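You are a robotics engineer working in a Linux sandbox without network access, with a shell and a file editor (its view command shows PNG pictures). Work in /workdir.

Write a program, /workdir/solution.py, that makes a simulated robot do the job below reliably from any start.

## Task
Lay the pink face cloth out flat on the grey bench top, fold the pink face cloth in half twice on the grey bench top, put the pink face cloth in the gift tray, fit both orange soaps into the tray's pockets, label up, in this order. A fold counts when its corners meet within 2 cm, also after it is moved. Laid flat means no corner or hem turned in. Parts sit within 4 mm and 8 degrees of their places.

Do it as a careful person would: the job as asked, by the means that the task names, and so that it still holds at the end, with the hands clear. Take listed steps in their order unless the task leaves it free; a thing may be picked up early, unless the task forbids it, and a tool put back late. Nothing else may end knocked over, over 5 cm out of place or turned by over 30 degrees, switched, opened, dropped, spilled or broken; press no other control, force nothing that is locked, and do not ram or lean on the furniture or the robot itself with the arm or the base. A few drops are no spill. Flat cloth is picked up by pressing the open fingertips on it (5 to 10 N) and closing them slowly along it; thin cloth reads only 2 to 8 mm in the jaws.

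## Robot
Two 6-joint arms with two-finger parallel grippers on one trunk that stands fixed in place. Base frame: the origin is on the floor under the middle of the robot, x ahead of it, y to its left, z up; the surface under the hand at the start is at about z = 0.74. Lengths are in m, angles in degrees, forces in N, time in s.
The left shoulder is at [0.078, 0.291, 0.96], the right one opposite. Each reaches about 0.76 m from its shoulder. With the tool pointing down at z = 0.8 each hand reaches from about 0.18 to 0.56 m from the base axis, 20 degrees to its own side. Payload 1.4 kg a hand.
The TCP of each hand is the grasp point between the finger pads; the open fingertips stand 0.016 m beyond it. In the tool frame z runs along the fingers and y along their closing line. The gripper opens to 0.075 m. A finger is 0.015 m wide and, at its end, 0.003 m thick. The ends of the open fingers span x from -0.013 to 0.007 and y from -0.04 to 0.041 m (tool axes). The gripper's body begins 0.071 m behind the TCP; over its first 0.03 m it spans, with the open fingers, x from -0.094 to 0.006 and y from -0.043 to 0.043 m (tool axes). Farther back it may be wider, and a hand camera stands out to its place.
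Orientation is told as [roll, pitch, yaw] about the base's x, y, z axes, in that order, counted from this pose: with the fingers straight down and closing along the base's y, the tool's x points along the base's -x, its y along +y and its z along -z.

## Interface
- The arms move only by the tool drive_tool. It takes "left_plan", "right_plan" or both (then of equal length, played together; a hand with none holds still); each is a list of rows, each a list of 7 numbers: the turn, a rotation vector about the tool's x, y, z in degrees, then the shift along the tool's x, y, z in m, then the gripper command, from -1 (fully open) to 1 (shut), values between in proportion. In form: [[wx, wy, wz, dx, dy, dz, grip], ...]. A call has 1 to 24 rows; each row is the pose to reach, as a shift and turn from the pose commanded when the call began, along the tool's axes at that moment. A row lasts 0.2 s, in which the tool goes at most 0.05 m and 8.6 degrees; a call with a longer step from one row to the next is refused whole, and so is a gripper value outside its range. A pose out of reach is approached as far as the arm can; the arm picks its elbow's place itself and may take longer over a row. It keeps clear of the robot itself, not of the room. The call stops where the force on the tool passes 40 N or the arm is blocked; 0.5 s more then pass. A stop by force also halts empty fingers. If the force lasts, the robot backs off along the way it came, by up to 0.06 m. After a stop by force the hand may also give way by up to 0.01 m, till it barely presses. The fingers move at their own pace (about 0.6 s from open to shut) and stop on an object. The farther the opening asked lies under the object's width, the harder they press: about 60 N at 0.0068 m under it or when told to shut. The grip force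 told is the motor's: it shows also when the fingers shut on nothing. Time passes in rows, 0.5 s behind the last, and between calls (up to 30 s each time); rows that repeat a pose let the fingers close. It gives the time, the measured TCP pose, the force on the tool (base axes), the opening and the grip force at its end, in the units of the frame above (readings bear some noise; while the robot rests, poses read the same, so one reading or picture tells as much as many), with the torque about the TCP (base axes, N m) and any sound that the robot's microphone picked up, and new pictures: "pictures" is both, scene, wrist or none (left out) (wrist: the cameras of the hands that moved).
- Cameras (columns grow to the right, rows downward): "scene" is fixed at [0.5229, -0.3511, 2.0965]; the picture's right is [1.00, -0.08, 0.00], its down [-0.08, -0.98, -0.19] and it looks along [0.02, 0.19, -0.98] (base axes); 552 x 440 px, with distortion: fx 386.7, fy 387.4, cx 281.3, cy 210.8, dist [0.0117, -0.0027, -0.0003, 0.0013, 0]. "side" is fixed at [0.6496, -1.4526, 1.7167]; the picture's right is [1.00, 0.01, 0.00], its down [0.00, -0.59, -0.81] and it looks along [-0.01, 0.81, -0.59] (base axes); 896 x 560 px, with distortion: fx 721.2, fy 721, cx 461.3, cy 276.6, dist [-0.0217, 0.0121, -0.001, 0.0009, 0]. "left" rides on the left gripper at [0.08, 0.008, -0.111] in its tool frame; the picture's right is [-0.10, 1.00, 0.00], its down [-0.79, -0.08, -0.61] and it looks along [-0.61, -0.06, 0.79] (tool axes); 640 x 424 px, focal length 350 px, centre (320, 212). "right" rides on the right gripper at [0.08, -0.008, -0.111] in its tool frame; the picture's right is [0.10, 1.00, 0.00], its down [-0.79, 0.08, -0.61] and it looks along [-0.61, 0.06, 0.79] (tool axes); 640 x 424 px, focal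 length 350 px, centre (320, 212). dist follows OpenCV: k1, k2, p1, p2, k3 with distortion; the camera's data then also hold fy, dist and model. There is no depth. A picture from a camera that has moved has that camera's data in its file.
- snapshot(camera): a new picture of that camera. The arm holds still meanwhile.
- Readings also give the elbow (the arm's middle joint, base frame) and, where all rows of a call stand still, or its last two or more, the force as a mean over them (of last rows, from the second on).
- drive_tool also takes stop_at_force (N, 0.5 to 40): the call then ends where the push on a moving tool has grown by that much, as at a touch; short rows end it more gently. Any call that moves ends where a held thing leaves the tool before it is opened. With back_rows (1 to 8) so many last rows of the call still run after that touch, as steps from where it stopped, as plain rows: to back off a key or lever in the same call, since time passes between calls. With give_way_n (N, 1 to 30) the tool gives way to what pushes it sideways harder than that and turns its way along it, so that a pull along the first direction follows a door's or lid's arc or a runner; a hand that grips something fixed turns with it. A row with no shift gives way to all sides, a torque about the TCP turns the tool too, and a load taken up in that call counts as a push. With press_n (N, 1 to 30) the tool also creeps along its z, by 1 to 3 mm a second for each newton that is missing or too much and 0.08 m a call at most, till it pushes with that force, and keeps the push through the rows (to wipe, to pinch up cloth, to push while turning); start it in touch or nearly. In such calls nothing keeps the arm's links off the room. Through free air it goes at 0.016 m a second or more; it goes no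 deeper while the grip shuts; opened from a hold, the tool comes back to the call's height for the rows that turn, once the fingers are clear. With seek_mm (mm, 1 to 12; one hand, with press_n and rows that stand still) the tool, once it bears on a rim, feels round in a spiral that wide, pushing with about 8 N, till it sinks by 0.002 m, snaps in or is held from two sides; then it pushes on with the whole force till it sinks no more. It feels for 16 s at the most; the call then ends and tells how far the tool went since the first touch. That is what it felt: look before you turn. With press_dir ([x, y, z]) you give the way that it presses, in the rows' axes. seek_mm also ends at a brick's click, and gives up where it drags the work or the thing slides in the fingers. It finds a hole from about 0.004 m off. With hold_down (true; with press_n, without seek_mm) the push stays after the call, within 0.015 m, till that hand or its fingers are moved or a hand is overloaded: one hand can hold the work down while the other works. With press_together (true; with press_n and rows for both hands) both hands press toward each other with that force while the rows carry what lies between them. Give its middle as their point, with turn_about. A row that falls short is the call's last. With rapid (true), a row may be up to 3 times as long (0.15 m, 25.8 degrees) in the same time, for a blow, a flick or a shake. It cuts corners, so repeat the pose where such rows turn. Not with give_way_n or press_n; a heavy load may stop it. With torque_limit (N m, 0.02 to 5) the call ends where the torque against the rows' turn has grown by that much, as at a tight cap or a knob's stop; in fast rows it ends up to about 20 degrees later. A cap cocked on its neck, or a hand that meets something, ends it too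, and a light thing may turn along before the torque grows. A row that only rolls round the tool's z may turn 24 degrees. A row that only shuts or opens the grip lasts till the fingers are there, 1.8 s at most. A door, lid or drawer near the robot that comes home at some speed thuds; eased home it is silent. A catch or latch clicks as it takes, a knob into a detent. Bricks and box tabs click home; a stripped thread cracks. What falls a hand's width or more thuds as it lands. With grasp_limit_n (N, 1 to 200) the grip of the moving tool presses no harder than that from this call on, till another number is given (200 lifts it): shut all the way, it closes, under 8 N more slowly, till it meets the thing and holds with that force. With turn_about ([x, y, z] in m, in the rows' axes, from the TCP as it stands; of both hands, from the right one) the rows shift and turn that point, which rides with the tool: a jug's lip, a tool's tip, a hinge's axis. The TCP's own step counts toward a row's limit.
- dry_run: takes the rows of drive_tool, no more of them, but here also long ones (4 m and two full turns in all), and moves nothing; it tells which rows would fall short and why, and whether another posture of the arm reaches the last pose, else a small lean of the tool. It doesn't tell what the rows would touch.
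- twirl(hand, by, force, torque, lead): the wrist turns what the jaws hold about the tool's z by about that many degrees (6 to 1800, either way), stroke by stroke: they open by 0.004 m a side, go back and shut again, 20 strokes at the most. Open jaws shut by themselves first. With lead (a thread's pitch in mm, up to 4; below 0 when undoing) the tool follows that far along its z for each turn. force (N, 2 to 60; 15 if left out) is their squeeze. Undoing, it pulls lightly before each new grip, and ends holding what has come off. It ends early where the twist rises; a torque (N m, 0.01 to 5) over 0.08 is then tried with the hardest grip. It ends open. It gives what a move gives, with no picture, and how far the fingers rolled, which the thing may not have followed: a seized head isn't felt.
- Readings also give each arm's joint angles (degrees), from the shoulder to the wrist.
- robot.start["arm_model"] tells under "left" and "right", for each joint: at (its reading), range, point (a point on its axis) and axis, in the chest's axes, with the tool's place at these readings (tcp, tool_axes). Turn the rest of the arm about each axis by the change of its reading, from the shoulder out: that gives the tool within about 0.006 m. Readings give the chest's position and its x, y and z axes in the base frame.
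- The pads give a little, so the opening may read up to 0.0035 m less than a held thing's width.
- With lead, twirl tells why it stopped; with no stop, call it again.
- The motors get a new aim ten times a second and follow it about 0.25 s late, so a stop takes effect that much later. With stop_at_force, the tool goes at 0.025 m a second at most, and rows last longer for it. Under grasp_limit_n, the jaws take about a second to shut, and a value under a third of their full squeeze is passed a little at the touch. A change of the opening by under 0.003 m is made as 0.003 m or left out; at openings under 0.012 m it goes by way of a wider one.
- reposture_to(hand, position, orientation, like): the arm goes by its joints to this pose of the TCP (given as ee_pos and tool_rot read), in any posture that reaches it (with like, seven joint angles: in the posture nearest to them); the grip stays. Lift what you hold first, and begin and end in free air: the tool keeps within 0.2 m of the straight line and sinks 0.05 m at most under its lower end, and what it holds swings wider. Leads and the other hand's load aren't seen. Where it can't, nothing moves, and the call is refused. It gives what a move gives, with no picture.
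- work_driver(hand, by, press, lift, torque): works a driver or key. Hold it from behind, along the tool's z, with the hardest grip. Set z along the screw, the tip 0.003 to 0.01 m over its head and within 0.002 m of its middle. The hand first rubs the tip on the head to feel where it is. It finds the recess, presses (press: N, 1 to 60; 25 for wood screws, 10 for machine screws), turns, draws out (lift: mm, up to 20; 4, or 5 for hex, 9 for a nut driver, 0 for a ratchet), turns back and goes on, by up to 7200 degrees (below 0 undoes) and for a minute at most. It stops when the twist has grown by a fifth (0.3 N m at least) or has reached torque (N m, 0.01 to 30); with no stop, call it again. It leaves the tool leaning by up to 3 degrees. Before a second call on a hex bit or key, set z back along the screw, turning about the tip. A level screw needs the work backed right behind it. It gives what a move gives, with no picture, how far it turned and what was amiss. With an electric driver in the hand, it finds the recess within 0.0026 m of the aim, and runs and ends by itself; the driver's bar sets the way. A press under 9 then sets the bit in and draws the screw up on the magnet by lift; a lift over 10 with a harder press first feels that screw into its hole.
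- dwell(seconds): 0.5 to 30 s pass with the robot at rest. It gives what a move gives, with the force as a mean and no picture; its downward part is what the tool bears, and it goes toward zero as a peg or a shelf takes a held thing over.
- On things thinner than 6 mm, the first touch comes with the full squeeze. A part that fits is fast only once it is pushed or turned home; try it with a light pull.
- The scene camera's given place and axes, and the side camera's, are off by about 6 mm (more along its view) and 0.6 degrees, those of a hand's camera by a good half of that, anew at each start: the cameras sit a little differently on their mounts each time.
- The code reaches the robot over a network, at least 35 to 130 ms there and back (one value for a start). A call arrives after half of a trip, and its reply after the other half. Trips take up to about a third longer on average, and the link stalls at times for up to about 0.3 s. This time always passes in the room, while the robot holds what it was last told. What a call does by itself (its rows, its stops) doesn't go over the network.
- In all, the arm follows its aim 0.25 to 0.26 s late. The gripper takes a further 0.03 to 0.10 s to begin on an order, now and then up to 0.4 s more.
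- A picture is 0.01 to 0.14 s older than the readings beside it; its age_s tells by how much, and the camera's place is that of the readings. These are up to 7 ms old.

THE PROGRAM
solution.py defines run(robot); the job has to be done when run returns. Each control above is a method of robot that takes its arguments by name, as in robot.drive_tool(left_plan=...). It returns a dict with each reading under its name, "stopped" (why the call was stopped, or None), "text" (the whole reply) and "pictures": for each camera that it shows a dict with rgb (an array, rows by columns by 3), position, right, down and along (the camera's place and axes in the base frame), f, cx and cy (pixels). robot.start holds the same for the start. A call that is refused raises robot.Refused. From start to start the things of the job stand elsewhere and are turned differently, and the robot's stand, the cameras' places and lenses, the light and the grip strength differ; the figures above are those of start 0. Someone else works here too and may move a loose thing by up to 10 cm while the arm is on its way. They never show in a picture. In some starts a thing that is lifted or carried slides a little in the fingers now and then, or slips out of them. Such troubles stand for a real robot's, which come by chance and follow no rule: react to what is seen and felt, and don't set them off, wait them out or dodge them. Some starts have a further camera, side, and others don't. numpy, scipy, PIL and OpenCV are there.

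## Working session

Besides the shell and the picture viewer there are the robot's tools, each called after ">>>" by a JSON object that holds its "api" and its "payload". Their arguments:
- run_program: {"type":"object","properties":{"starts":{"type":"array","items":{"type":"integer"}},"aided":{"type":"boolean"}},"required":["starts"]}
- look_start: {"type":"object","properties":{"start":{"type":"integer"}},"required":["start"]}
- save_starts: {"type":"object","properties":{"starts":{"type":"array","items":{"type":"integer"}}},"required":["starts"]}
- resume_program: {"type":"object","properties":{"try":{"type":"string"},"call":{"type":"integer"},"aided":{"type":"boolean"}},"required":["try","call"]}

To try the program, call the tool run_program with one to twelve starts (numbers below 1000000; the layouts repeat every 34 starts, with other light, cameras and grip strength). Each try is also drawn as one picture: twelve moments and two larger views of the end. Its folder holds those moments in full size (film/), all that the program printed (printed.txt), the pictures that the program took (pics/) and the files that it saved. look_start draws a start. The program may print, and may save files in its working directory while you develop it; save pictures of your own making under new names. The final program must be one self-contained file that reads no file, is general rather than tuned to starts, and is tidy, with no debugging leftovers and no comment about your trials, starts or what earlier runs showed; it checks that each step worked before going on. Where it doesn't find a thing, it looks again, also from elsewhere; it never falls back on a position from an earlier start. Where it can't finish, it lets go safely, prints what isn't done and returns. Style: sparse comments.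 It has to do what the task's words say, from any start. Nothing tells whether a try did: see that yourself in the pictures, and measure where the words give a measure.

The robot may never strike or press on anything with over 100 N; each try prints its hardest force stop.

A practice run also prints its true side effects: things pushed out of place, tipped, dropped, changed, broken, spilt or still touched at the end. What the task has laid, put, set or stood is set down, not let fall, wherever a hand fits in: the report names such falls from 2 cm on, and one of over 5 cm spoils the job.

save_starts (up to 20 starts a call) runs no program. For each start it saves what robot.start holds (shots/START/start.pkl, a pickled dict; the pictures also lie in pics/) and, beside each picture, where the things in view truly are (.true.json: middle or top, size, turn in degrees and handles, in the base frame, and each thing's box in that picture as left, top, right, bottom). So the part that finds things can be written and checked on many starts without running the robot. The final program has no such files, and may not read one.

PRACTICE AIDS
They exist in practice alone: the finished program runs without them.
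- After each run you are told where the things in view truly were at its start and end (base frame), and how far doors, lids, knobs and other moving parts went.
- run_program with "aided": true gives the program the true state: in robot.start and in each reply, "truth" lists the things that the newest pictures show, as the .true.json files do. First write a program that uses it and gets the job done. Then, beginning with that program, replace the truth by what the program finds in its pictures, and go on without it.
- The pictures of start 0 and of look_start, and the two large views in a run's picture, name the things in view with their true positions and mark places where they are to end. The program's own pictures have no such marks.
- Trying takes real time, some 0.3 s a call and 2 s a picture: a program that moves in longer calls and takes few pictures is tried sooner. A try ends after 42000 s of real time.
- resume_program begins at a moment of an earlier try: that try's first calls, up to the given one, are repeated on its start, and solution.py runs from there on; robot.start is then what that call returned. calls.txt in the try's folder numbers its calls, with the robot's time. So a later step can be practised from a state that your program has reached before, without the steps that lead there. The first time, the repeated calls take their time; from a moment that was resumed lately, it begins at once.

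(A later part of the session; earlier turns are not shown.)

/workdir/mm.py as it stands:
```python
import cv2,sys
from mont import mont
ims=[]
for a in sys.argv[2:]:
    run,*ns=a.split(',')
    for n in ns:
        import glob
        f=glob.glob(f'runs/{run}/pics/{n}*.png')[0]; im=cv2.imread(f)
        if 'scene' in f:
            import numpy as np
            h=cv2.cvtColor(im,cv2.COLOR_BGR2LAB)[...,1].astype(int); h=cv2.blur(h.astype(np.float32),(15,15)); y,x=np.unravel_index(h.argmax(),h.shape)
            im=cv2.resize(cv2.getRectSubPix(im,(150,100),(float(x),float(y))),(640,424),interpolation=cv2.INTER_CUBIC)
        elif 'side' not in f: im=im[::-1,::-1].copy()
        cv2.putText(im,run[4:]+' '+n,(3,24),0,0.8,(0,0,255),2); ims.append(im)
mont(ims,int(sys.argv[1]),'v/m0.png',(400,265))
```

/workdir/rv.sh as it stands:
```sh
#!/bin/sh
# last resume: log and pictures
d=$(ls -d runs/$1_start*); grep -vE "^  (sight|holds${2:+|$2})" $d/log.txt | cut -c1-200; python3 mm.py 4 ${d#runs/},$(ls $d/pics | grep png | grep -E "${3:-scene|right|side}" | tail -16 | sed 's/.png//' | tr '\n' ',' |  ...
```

```bash
cd /workdir; ./rv.sh 066
```

```text
LOOK t=235/5 area=0.26 angles=[111, 125, 101, 103] open=0.25 top=0.782 oc=[[0.621, -0.269, 0.762], [0.624, -0.281, 0.759], [0.635, -0.271, 0.748], [0.643, -0.242, 0.748]]
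ST start B[-30, 1] C[-41, 9] D[-29, 15] max=43 z [8, 8, 19, 22] A [-175, -682] top 42 t=235
u 84.16685129514943
  carry   t=246 r p=[ 0.578 -0.226  0.774] e=[-1.4  2.8  1.6] rot=[ -0. -12.  -6.] F=[3. 2. 6.] w=0.0497 ff=0.0
  at      t=246 r p=[ 0.578 -0.226  0.774] e=[-1.4  2.8  1.6] rot=[ -0. -12.  -6.] F=[3. 2. 6.] w=0.0497 ff=0.0
  carry   t=250 r p=[ 0.579 -0.228  0.774] e=[-0.7  1.3  1.5] rot=[ -0. -12.  -6.] F=[0. 1. 6.] w=0.0101 ff=48.0
  carry   t=251 r p=[ 0.577 -0.228  0.801] e=[-2.3  0.7 -4.9] rot=[  0. -13.  -6.] F=[13.  2. -0.] w=0.0097 ff=47.6
ST held B[-10, 5] C[-24, 13] D[-15, 19] max=29 z [8, 14, 32, 46] A [-176, -685] top 68 t=251
level 0.012 0.0097
  carry   t=252 r p=[ 0.583 -0.2    0.875] e=[ 1.6 -0.7 -0.6] rot=[  2. -18.  -6.] F=[-2. -1. -4.] w=0.0097 ff=47.2
ST up B[32, -3] C[20, 6] D[29, 13] max=33 z [8, 93, 109, 124] A [-194, -679] top 144 t=252
  carry   t=258 r p=[0.398 0.237 1.043] e=[-0.2 -0.1 -6.6] rot=[ 48. -26. -11.] F=[ -8. -11.  -5.] w=0.0086 ff=43.2
ST hang B[28, -35] C[17, -26] D[19, -19] max=48 z [112, 260, 269, 289] A [241, -361] top 312 t=258
  carry   t=262 r p=[0.407 0.048 0.781] e=[2.5 9.6 5.3] rot=[ 2. -1. -0.] F=[-11. -10.   2.] w=0.0079 ff=38.9
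LOOK t=275/211 area=0.29 angles=[113, 98, 108, 109] open=0.28 top=0.778 oc=[[0.45, 0.01, 0.748], [0.449, 0.045, 0.743], [0.452, 0.077, 0.743], [0.469, 0.093, 0.744]]
END 275.3
```

View /workdir/v/m0.png

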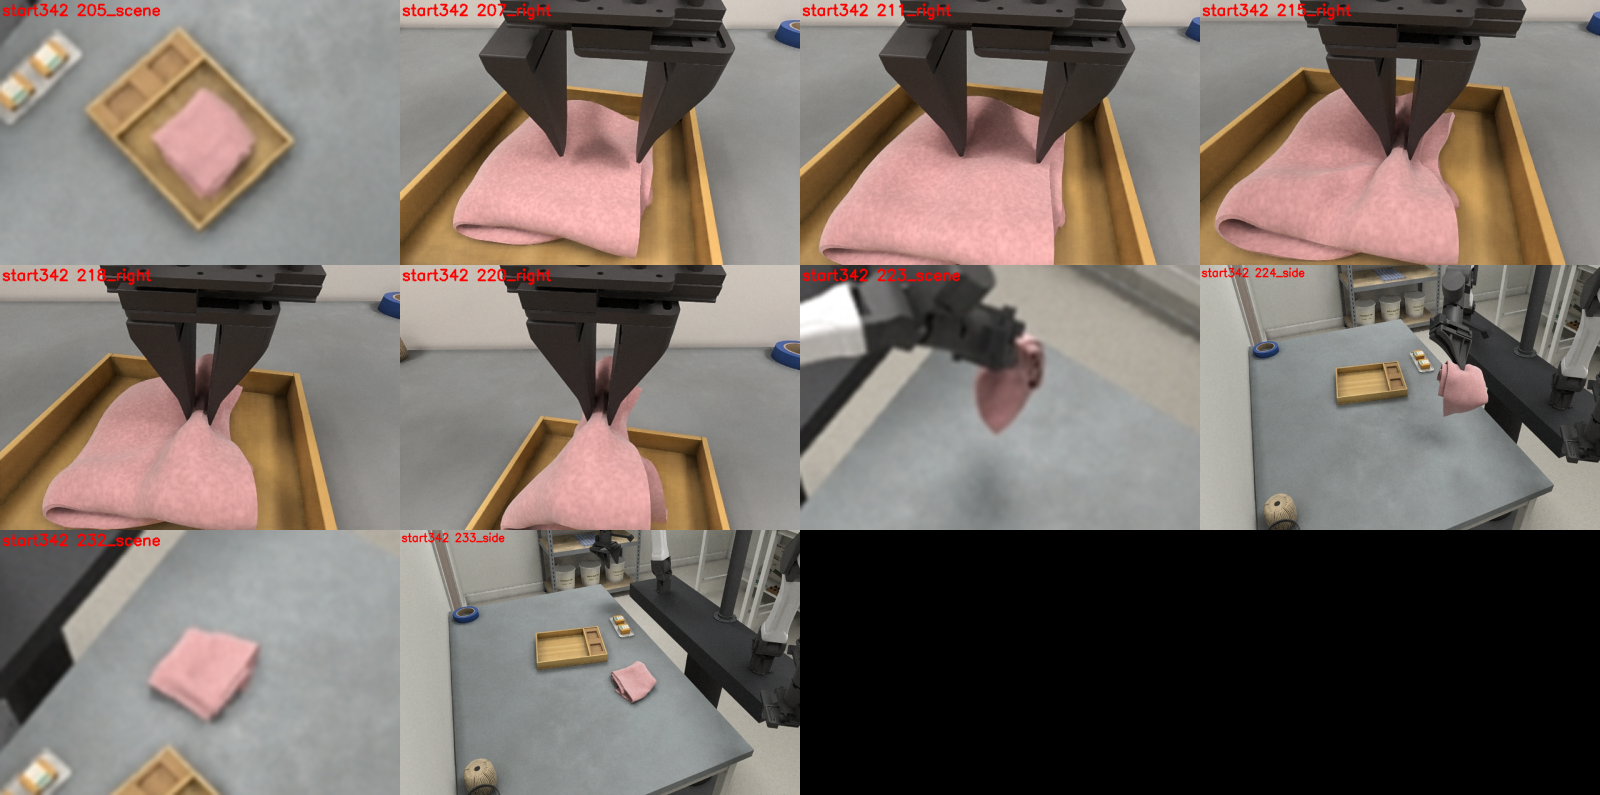

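```bash
cd /workdir && ls && wc -l src/*.py | tail -60 && cat mk.sh strip.py
```

```text
__pycache__
al.py
an.py
an2.py
an3.py
an4.py
an5.py
an6.py
an7.py
an8.py
an9.py
bt.py
cd.py
cr.py
cs.py
cy.py
cy2.py
e1.py
e2.py
e3.py
e4.py
e5.py
e6.py
ex.py
ex2.py
f1.py
f1v.py
f2.py
f3.py
fake.py
fm.py
g1.py
g2.py
g3.py
geo.py
h2.py
hp.py
hq.py
hv.py
jv.py
keys.py
kin.py
ld.py
lib0.py
lib1.py
log.txt
lp.py
lq.py
lv.py
lv2.py
mc.py
mk.sh
mk43.py
mm.py
mont.py
ov.py
pics
pk.py
ps.py
pv.py
q.py
q2.py
r1.py
r10.py
r11.py
r12.py
r13.py
r14.py
r15.py
r16.py
r17.py
r18.py
r19.py
r2.py
r20.py
r21.py
r22.py
r23.py
r24.py
r25.py
r26.py
r27.py
r28.py
r29.py
r3.py
r30.py
r31.py
r4.py
r5.py
r6.py
r7.py
r8.py
r9.py
runs
rv.sh
seg.sh
shots
shots.json
sm.sh
sm2.sh
solution.py
src
st.sh
start0
strip.py
sv.py
t1.py
t10.py
t11.py
t12.py
t2.py
t3.py
t4.py
t5.py
t6.py
t7.py
t8.py
t9.py
t_scene.py
t_tips.py
tl.py
tr.sh
v
vv.py
vw.py
vw2.py
wv.py
   204 src/a_base.py
   268 src/b_vision.py
   256 src/c_rig.py
   197 src/d_things.py
   741 src/e_cloth.py
   200 src/f_soap.py
    17 src/g_run.py
    21 src/x10.py
     6 src/x11.py
    38 src/x12.py
    30 src/x13.py
    16 src/x14.py
    34 src/x15.py
    30 src/x16.py
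     7 src/x17.py
    14 src/x18.py
    35 src/x19.py
    50 src/x20.py
    33 src/x21.py
    39 src/x22.py
    55 src/x23.py
    22 src/x24.py
    54 src/x25.py
    67 src/x26.py
    56 src/x27.py
    20 src/x28.py
    20 src/x29.py
   105 src/x30.py
     7 src/x31.py
    10 src/x32.py
     8 src/x33.py
    63 src/x34.py
    46 src/x35.py
    15 src/x36.py
     6 src/x37.py
    14 src/x38.py
    32 src/x39.py
    49 src/x40.py
    39 src/x41.py
    63 src/x42.py
    46 src/x43.py
     1 src/x43d.py
    25 src/x44.py
    21 src/x9.py
   110 src/z_dev.py
  3190 total
#!/bin/sh
cd /workdir; cat src/a_base.py src/b_vision.py src/c_rig.py $(ls src/d_*.py 2>/dev/null) src/e_cloth.py $(ls src/f_*.py 2>/dev/null) src/z_dev.py keys.py "$@" > solution.py
import re
s=''.join(open(f'src/{n}.py').read() for n in ('a_base','b_vision','c_rig','d_things','e_cloth','f_soap','g_run'))
s='\n'.join(l for l in s.split('\n') if '#DEV' not in l)
s=re.sub(r'\n+(# -{20})',r'\n\n\n\1',s); s=re.sub(r'\n{4,}','\n\n\n',s).rstrip()+'\n'
assert not re.search(r'\b(VAR|DBG|log\(|dev_|NOW|TRUTH)',s.replace('np.log(','')),re.findall(r'.*\b(?:VAR|DBG|log\(|dev_|NOW|TRUTH).*',s)
open('solution.py','w').write(s); compile(s,'solution.py','exec'); print(len(s.split('\n')),'lines')
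```

```bash
cd /workdir && sed -n 1,420p src/e_cloth.py
```

```text
# ---------------------------------------------------------------- the cloth

# The height of the cloth's silhouette by its layers; 3 stands for a heap.
EDGE = {1: 0.003, 2: 0.013, 3: 0.009, 4: 0.02}
BED_LEVEL = TRAY[2] + BED[2]
# The packet hangs by its open corner, so it is drawn down along its diagonal: (to the spine, to its left, up).
DESCENT = ((0.055, 0.075, 0.18), (0.055, 0.075, 0.13), (0.045, 0.06, 0.1), (0.028, 0.032, 0.069),
           (0.012, 0.012, 0.044), (0.002, 0.002, 0.029), (0, 0, 0.022))


class Spot:
    """A pinch at `at`, steered by the outline's point `mark`.

    At an edge, one finger pins the cloth there while the other sweeps the edge `inward` against it;
    the hand leans as it closes, so that the sweeping finger stays `step` below the pinning one.
    """

    def __init__(self, at, mark, R, inward=None, step=0.0, trim=0.0):
        self.at, self.mark, self.R, self.inward, self.step, self.trim = at, mark, R, inward, step, trim

    def pads(self, pose, width):
        """The ends of the pinning and of the sweeping finger."""
        p, R = pose
        half = width / 2 * R[:, 1] * np.sign(R[:2, 1] @ self.inward)
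        return tips(p, R) + half, tips(p, R) - half

    def stop(self, width, height, rock=0.0):
        """The fingertips' middle at an opening, with the lower one at a height, and the orientation."""
        if self.inward is None:
            return self.at, height, width, self.R
        lean = self.trim + math.asin(min((self.step + rock) / max(width, 0.016), 0.64))
        R = turn_of(-lean * np.r_[left_of(self.inward), 0]) @ self.R
        back = width / 2 * R[:2, 1] * np.sign(R[:2, 1] @ self.inward)
        return self.at - back, height + width / 2 * abs(R[2, 1]), width, R


def pair_of_grasps(places, options, room):
    """The cheapest orientations for both hands that keep them apart: (cost, orientations), or None."""
    left, right = (options[h][:50] for h in HANDS)
    for cost, *turns in sorted(((a[0] + b[0], a[1], b[1]) for a in left for b in right), key=lambda p: p[0]):
        if gap_between(*[(over(places[h], 0, R), R) for h, R in zip(HANDS, turns)]) > room:
            return cost, dict(zip(HANDS, turns))
    return None


def swing_of(point, centre, to):
    """How far the cloth turns, like a trailer, when it is dragged by a point, and how much it may buckle."""
    angle = wrap(bearing(centre - point) - bearing(point - to))
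    left = math.atan(math.tan(math.radians(angle / 2)) * math.exp(-norm(to - point) / 0.25))
    return 2 * math.degrees(left) - angle, max(abs(angle) - 65, 0)


def landing(tray, turn, off):
    """Where a pinch, `off` the packet's middle, ends on the tray's bed, and the way to the packet's spine."""
    trail = heading(bearing(tray[1][:, 0]) + turn)
    return points_of(tray, BED)[:2] + off[0] * trail + (off[1] + 0.003) * left_of(trail), trail


class Cloth:
    def __init__(self, rig):
        self.rig = rig
        self.shift = {h: np.zeros(2) for h in HANDS}
        # How much too high each hand reads its height: roughly, and on top of that at the last exact pinch.
        self.lift, self.floor = dict.fromkeys(HANDS, 0.0), dict.fromkeys(HANDS, 0.0)
        self.sighted = set()
        self.tried, self.doubled = [], []
        self.tray = None
        self.near = np.array([0.31, 0.15])
        self.ahead = np.array([1.0, 0.0])
        self.spine = left_of(self.ahead)

    def place(self, x, y):
        """A point of the work area, counted from the middle of its near side."""
        return self.near + x * self.ahead + y * left_of(self.ahead)

    def look(self):
        """The cloth's outline, with the hands out of the way; also keeps the work area clear of the tray."""
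        self.tray = self.rig.search(find_tray, 'the tray')
        outline = self.rig.search(find_cloth, 'the cloth')
        self.near[1] = np.clip(points_of(self.tray, CUBE * TRAY)[:, 1].max() + 0.2, 0.15, 0.26)
        dev_outline(outline)  #DEV
        return outline

    def sight(self, hand, points, mark, radius=0.035, search=0.04, z=0.003):
        """Update where this hand finds what an outline shows; returns the change, or None."""
        change = match_outline(self.rig.hand_view(hand), points + self.shift[hand], mark + self.shift[hand],
                               radius, search if hand in self.sighted else 0.07, z + self.lift[hand])
        log('  sight', hand, None if change is None else (change * 1000).round(), (self.shift[hand] * 1000).round(), DBG.pop('match', ''))  #DEV
        if change is not None:
            self.shift[hand] = self.shift[hand] + change
            self.sighted.add(hand)
            for other in set(HANDS) - self.sighted:
                self.shift[other] = 0.7 * self.shift[hand]
        return change

    def paths(self, ways, turns=None):
        """Poses that take the fingertips through stops (xy, height, opening, orientation), the wrists leaning apart."""
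        paths = {h: [] for h in ways}
        for stops in zip(*ways.values()):
            axis = np.r_[left_of(unit(stops[0][0] - stops[-1][0])), 0]
            for tilt in np.radians(np.arange(0, 25, 2)):
                poses = [leaning(h, stop[0] + self.shift[h], stop[1] + self.lift[h],
                                 turn_of(SIGN[h] * tilt * axis) @ (stop[3] if len(stop) > 3 else turns[h]))
                         for h, stop in zip(ways, stops)]
                if len(poses) < 2 or gap_between(*poses) > 0.028:
                    break
            for hand, pose, stop in zip(ways, poses, stops):
                paths[hand].append((*pose, stop[2] if len(stop) > 2 else None))
        return paths

    def hover(self, shape, spots, width, layers, radius=0.035):
        """Bring the open fingers over the spots as the hands' own cameras see them."""
        rig, height = self.rig, 0.014 + 0.005 * layers

        def above(z):
            return self.paths({h: [s.stop(width, z)] for h, s in spots.items()})

        high = {h: path[0][:2] for h, path in above(height + 0.055).items()}
        if not rig.travel(high, width, then=above(height + 0.022), hold=1, pictures='wrist'):
            return False
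        for look in range(3):
            changes = [self.sight(h, shape, s.mark, radius, z=EDGE[layers]) for h, s in spots.items()]
            if any(c is None for c in changes):
                self.shift, self.sighted = {h: np.zeros(2) for h in HANDS}, set()
                return False
            if look and max(map(norm, changes)) < 0.008:
                break
            if not rig.move(above(height), step=0.012, hold=1, check=True):
                return False
            rig.settle(list(spots), 0.003, 2)
            rig.stay(list(spots), pictures='wrist')
        return True

    def gauge(self, hand, shape, spot, layers):
        """Note the point of the cloth on which the inner finger has come down; returns how far it is off."""
        p, R = self.rig.pose(hand)
        pad = spot.pads((p, R), self.rig.width(hand))[0]
        level = pad[2] + min(0.007 * R[2, 0], -0.013 * R[2, 0]) - BENCH - self.lift[hand]
        self.floor[hand] = level - 0.0015 * layers
        change = self.sight(hand, shape, spot.mark, 0.022, 0.02, level + EDGE[layers] - EDGE[1])
        if change is not None and layers > 1:
            # The finger's dent bends the edges ahead, so only the nearest one is trusted.
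            self.shift[hand] = self.shift[hand] - change + (change @ spot.inward) * spot.inward
        off, spot.at = pad[:2] - self.shift[hand] - spot.at, pad[:2] - self.shift[hand]
        log(f'  gauge {hand[0]} in={off @ spot.inward * 1000:.1f} side={off @ left_of(spot.inward) * 1000:.1f} level={level * 1000:.1f}')  #DEV
        return off

    def is_level(self, hands, width):
        """Learn at what height the fingertips meet the bench; True if that is about where they were meant to."""
        errors = {}
        for hand in hands:
            p, R = self.rig.pose(hand)
            errors[hand] = tips(p, R)[2] - width / 2 * abs(R[2, 1]) - BENCH - self.lift[hand] - 0.0025
            self.lift[hand] = np.clip(self.lift[hand] + errors[hand], -0.02, 0.025)
            log('  level' if abs(errors[hand]) < 0.007 else 'NOTE level', hand, round(1000 * errors[hand], 1), round(1000 * self.lift[hand], 1))  #DEV
        return max(map(abs, errors.values())) < 0.007

    def pinch(self, shape, spots, width, layers=1, exact=False, push=6.0, level=0.0):
        """Pinch the cloth at the spots; False if it is not there or not caught."""
        rig = self.rig

        def close(hands, widths, lift=0.0, rock=0.0, **options):
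            paths = self.paths({h: [s.stop(w, level + lift + 0.001, rock) for w in widths] for h, s in spots.items()})
            return rig.move({h: paths[h] for h in hands}, **options)

        def touch(start, rock, **options):
            close(spots, [width], start, rock, step=0.008)
            close(spots, [width], 0.0, rock, push=4.0, hold=2, **options)
            dev_show(rig, list(spots), 'touch')  #DEV

        def heights(finger):
            return {h: s.pads(rig.pose(h), width)[finger][2] for h, s in spots.items()}

        for tries in range(3):
            if not self.hover(shape, spots, width, layers):
                return False
            if layers == 3:
                break
            touch(0.003, 0.007 * exact)
            if tries == 2 or self.is_level(spots, width):
                break
            rig.rise(spots, 0.06)
        if exact:
            bench, clear = heights(1), 0.01 + 0.005 * layers
            for tries in range(3):
                shifts, wanted = dict(self.shift), {h: s.at for h, s in spots.items()}
                close(spots, [width], clear, -0.005, step=0.012)
                touch(0.003 * layers, -0.005, pictures='wrist')
                cloth = heights(0)
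                offs = {h: self.gauge(h, shape, s, layers) for h, s in spots.items()}
                if tries == 2 or all(abs(offs[h] @ s.inward) < 0.005 and norm(offs[h]) < 0.01 for h, s in spots.items()):
                    break
                log('NOTE again')  #DEV
                close(spots, [width], clear, -0.005, step=0.012)
                for hand, spot in spots.items():
                    spot.at, self.shift[hand] = wanted[hand], shifts[hand] - 0.8 * offs[hand]
            bias = 0.001 if layers < 4 else -0.003
            if layers == 4: bias = VAR.get('bias', bias)  #DEV
            for hand, spot in spots.items():
                spot.trim = np.clip(cloth[hand] - bench[hand] - spot.step - bias, -0.005, 0.005) / width
                log(f'  LEVEL {hand[0]} layers={layers} bench={(bench[hand] - BENCH) * 1000:.1f} step={(cloth[hand] - bench[hand]) * 1000:.1f} trim={math.degrees(spot.trim):.1f}')  #DEV
        elif layers == 3 and not close(spots, [width], step=0.008):
            return False
        # Small changes of the opening get lost, so the last one is large.
        widths = [*np.linspace(width, 0.013, math.ceil((width - 0.013) / 0.0045) + 1), 0.0012 * exact]
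        if not close(spots, widths, push=push, hold=3):
            close(spots, [0], push=push, hold=2)
        dev_show(rig, list(spots), 'pinch')  #DEV
        slack = [h for h in spots if rig.squeeze(h) < 5]
        if slack:
            close(slack, [0.008, 0], push=push, hold=3)
            dev_show(rig, slack, 'regrip')  #DEV
        return all(rig.width(h) > 0.001 for h in spots)

    def carry(self, ways, turns=None, step=0.02, **options):
        """Take the fingertips through their stops; False if the cloth is lost on the way."""
        done = self.rig.move(self.paths(ways, turns), step=step, check=True, **options)
        dev_show(self.rig, list(ways), 'carry')  #DEV
        return done and all(self.rig.width(h) > 0.0008 for h in ways)

    def let_go(self):
        """Bring whatever is held down to the bench, open and lift off."""
        rig, width = self.rig, 0.045
        paths = {}
        for hand in HANDS:
            p, R = rig.arms[hand].goal
            if tips(p, R)[2] > BENCH + 0.045 and 0.0008 < rig.width(hand) < 0.025:
                paths[hand] = [(*leaning(hand, tips(p, R)[:2], 0.04, R), None)]
        if paths:
            rig.move(paths)
        poses = {h: rig.arms[h].goal for h in HANDS if rig.arms[h].width < 0.025}
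        if poses:
            rig.move({h: [(p + f * width / 2 * abs(R[2, 1]) * UP, R, f * width) for f in (0.3, 0.65, 1)]
                      for h, (p, R) in poses.items()}, hold=1)
        rig.rise(HANDS, 0.1)

    def attempt(self, step, *details):
        """Make a step, let go whatever comes of it, and look again."""
        if NOW[0] > VAR['cap']: raise TimeoutError  #DEV
        try:
            step(*details)
        except (Failed, self.rig.robot.Refused) as why:
            print(f'A step was cut short: {why}')
            log('NOTE cut short', why)  #DEV
        self.let_go()
        return self.look()

    # Spreading

    def staleness(self, xy):
        return sum(norm(xy - old) < 0.03 for old in self.tried[-10:] + 4 * self.doubled)

    def hems(self, outline):
        """Pairs of corners that may be the ends of one hem: (doubt, corner, next corner), the likeliest first."""
        corners = [c for c in outline.corners if sum(norm(c.xy - old) < 0.045 for old in self.doubled) < 2]
        found = []
        for i, a in enumerate(corners):
            for b in (corners[(i + k) % len(corners)] for k in (1, 2, 3)[:len(corners) - 1]):
                length = norm(b.xy - a.xy)
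                doubt = (abs(length - CLOTH) + outline.bulge(a, b)
                         + 0.002 * (max(a.angle - 100, 0) + max(b.angle - 100, 0)))
                if doubt < 0.065 and length < CLOTH + 0.02:
                    found.append((1000 * doubt + 5 * (self.staleness(a.xy) + self.staleness(b.xy)), a, b))
        return sorted(found, key=lambda f: f[0])

    def lay_stop(self, hand, x, z):
        return self.place(0.025 + x, SIGN[hand] * (CLOTH / 2 - 0.018)), z

    def hem_holds(self, a, b):
        """Ways for both hands to take a hem by its ends: (cost, spots, orientations at the end)."""
        inward = left_of(unit(b.xy - a.xy))
        for pair, by_edge in itertools.product(((a, b), (b, a)), (True, False)):
            ends, side = dict(zip(HANDS, pair)), unit(pair[0].xy - pair[1].xy)
            square = wrap(bearing(left_of(self.ahead)) - bearing(side))
            if abs(square) > 92:
                continue
            if by_edge:
                places = {h: c.xy - SIGN[h] * 0.018 * side + 0.012 * inward for h, c in ends.items()}
                options = {h: grasps(h, places[h] + self.shift[h], along(inward, 7), 20) for h in HANDS}
            else:
                places = {h: c.xy + 0.02 * c.inward for h, c in ends.items()}
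                options = {h: grasps(h, places[h] + self.shift[h], across(c.inward), 40) for h, c in ends.items()}
            for hand in HANDS:
                xy, z = self.lay_stop(hand, 0, 0)
                finals = [tool(yaw_of(R) + square, 12) for _, R in options[hand]]
                options[hand] = [o for o, R in zip(options[hand], finals)
                                 if abs(wrap(yaw_of(R) - bearing(xy - base_of(hand)[:2]))) < 106]
            found = pair_of_grasps(places, options, 0.025)
            if found:
                cost, turns = found
                spots = {h: Spot(places[h] + 0.016 * inward, c.xy, turns[h], inward) if by_edge
                         else Spot(places[h], c.xy, turns[h]) for h, c in ends.items()}
                cost = (0.2 * cost + 0.1 * abs(square) + 0.5 * max(abs(square) - 68, 0)
                        + (0 if by_edge else 15 + 20 * (pair[0] is b)))
                yield cost, spots, {h: tool(yaw_of(turns[h]) + square, 12) for h in HANDS}

    def hang_and_lay(self, outline, spots, turns):
        """Lift a hem till the cloth hangs free, then draw it down flat toward the robot."""
        log('LAY', 'corner' if spots['left'].inward is None else 'edge', *[s.mark.round(2) for s in spots.values()])  #DEV

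        def ways(*stops):
            return {h: [self.lay_stop(h, share * x, z) for x, z in stops] for h in HANDS}

        share = 1.0
        while share > 0.75 and max(norm(way[0][0] + self.shift[h] - base_of(h)[:2])
                                   for h, way in ways((0.34, 0)).items()) > 0.73:
            share -= 0.02

        self.tried += [s.mark for s in spots.values()]
        if not (self.pinch(outline.points, spots, 0.044)
                and self.carry({h: [(s.at, 0.04)] for h, s in spots.items()}, {h: s.R for h, s in spots.items()})):
            return
        # A thick hold may be a crease and not a corner: it is used only when met for the second time.
        doubled = [h for h in spots if self.rig.width(h) > 0.0056]
        if doubled and not self.doubled:
            log('NOTE doubled')  #DEV
            self.doubled = [spots[h].mark for h in doubled]
            return
        self.doubled = 2 * [self.place(0, SIGN[h] * CLOTH / 2) for h in doubled]
        if self.carry(ways((0.15, 0.2), (0.26, 0.31), (0.34, 0.295)), turns, 0.03, hold=3):
            self.carry(ways((0.34, 0.275), (0.34, 0.275), (0.25, 0.24), (0.16, 0.165), (0.095, 0.09), (0.06, 0.055),
                            (0.035, 0.032), (0.015, 0.017), (0, 0.008)), turns, 0.12, rapid=True)

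    def drags_to_bring(self, outline, a, b):
        """Drags by either end of a hem, costed by how well it then lies for both hands."""
        drags = []
        for corner, other, sign in ((a, b, 1), (b, a, -1)):
            for x in np.arange(0.0, 0.26, 0.03):
                for y in np.arange(-0.13, 0.2, 0.03):
                    to = self.place(x, y)
                    swing, buckle = swing_of(corner.xy, outline.centre, to)
                    if buckle < 20 and norm(to - corner.xy) > 0.05:
                        end = to + rz(math.radians(swing))[:2, :2] @ (other.xy - corner.xy)
                        cost = (norm(to - self.place(0.04, 0.13 * sign)) ** 2
                                + norm(end - self.place(0.04, -0.13 * sign)) ** 2
                                + 20 * min((end - self.near) @ self.ahead + 0.03, 0) ** 2)
                        drags.append((cost + 0.01 * self.staleness(corner.xy) + 0.001 * buckle, corner, to))
        return drags

    def drags_to_open(self, outline):
        """Long outward drags, by the corners that look most like the cloth's own."""
        drags = []
        for corner in outline.corners:
            for x, y, cost in ((-0.03, 0.12, 0), (-0.03, 0.04, 3), (0, -0.12, 15), (0.24, 0.17, 45), (0.2, -0.1, 55)):
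                to = self.place(x, y)
                way = to - corner.xy
                if norm(way) > 0.08:
                    cost += (2 * max(corner.angle - 100, 0) + 15 * self.staleness(corner.xy)
                             + 20 * unit(way) @ corner.inward + 250 * (corner.xy - outline.centre) @ self.ahead
                             + 200 * max(0.23 - norm(way), 0) + 1.5 * swing_of(corner.xy, outline.centre, to)[1])
                    drags.append((cost, corner, to))
        return drags

    def within_reach(self, drags):
        """For each corner its cheapest drag that a hand can make: (hand, spot, where to)."""
        options, done = {}, set()
        for _, corner, to in sorted(drags, key=lambda d: d[0]):
            at = corner.xy + 0.02 * corner.inward
            if corner not in options:
                options[corner] = [(*o, h) for h in HANDS
                                   for o in grasps(h, at + self.shift[h], across(corner.inward), 60)[:1]]
            usable = [o for o in options[corner] if norm(to - base_of(o[2])[:2]) < 0.62]
            if usable and corner not in done:
                done.add(corner)
                _, R, hand = min(usable, key=lambda o: o[0])
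                yield hand, Spot(at, corner.xy, R), to

    def drag(self, outline, hand, spot, to):
        self.tried.append(spot.mark)
        log('PULL', hand, spot.mark, to)  #DEV
        if self.pinch(outline.points, {hand: spot}, 0.044, 3):
            way, azimuth = to - spot.mark, bearing(to - base_of(hand)[:2])
            yaw = wrap(yaw_of(spot.R) - azimuth) + swing_of(spot.mark, outline.centre, to)[0]
            if self.carry({hand: [(spot.at + 0.15 * way, 0.04)]}, {hand: spot.R}, 0.03):
                self.doubled = []
                self.carry({hand: [(spot.at + 0.9 * way, 0.025), (spot.at + way, 0.007)]},
                           {hand: tool(azimuth + np.clip(yaw, -95, 95))}, 0.03)

    def shake_out(self, outline):
        """Lift the cloth by one point till it hangs free, and draw it down over the work area."""
        holds = []
        for corner, depth in itertools.product(outline.corners, (0.025, 0.045, 0.07)):
            at = corner.xy + depth * corner.inward
            inside, outside = -self.overhang(at), (abs(self.in_tray(at)) - TRAY[:2]).max()
            for hand in HANDS if max(inside, outside) > 0.033 else ():
                holds += [(cost + 600 * depth + 25 * self.staleness(corner.xy), hand, Spot(at, corner.xy, R), inside > 0)
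                          for cost, R in grasps(hand, at + self.shift[hand], across(corner.inward), 60)[:1]]
        if not holds:
            raise Failed('no hand can pinch the cloth')
        _, hand, spot, on_bed = min(holds, key=lambda h: h[0])
        log('SHAKE', hand, spot.at, on_bed)  #DEV
        self.tried.append(spot.mark)
        self.doubled = []
        base, near = base_of(hand)[:2], self.place(0, 0.05 * SIGN[hand] - 0.03)
        far = near + 0.22 * self.ahead
        far = base + min(norm(far - base), 0.62) * unit(far - base)
        turn = {hand: tool(bearing(far - base))}
        if (self.pinch(outline.points, {hand: spot}, 0.044, 3, level=BED_LEVEL * on_bed)
                and self.carry({hand: [(spot.at, 0.1)]}, {hand: spot.R})
                and self.carry({hand: [(spot.at, 0.33), (far, 0.4)]}, turn, 0.035, hold=4)):
            self.carry({hand: [(far, 0.3), ((far + near) / 2, 0.1), (near, 0.025), (near, 0.007)]}, turn, 0.035)

    def moves(self, outline):
        """The moves that may spread the cloth further, the best first."""
        hems = self.hems(outline) if outline.area > 0.56 * CLOTH ** 2 else []
        holds = [(doubt + cost, *hold) for doubt, *hem in hems[:4] for cost, *hold in self.hem_holds(*hem)]
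        log('  holds', [round(h[0]) for h in holds], [round(h[0]) for h in hems])  #DEV
        for cost, *hold in sorted(holds, key=lambda h: h[0])[:3]:
            if cost < hems[0][0] + 55:
                yield self.hang_and_lay, *hold
        for drags in [self.drags_to_bring(outline, *hem[1:]) for hem in hems[:1]] + [self.drags_to_open(outline)]:
            for drag in self.within_reach(drags):
                yield self.drag, *drag
        yield self.shake_out,

    def spread(self, outline, tangled):
        """Work on the cloth till it lies flat where both hands can fold it."""
        stuck, best, idle = 0, 0.0, 6 * tangled
        for _ in range(40):
```

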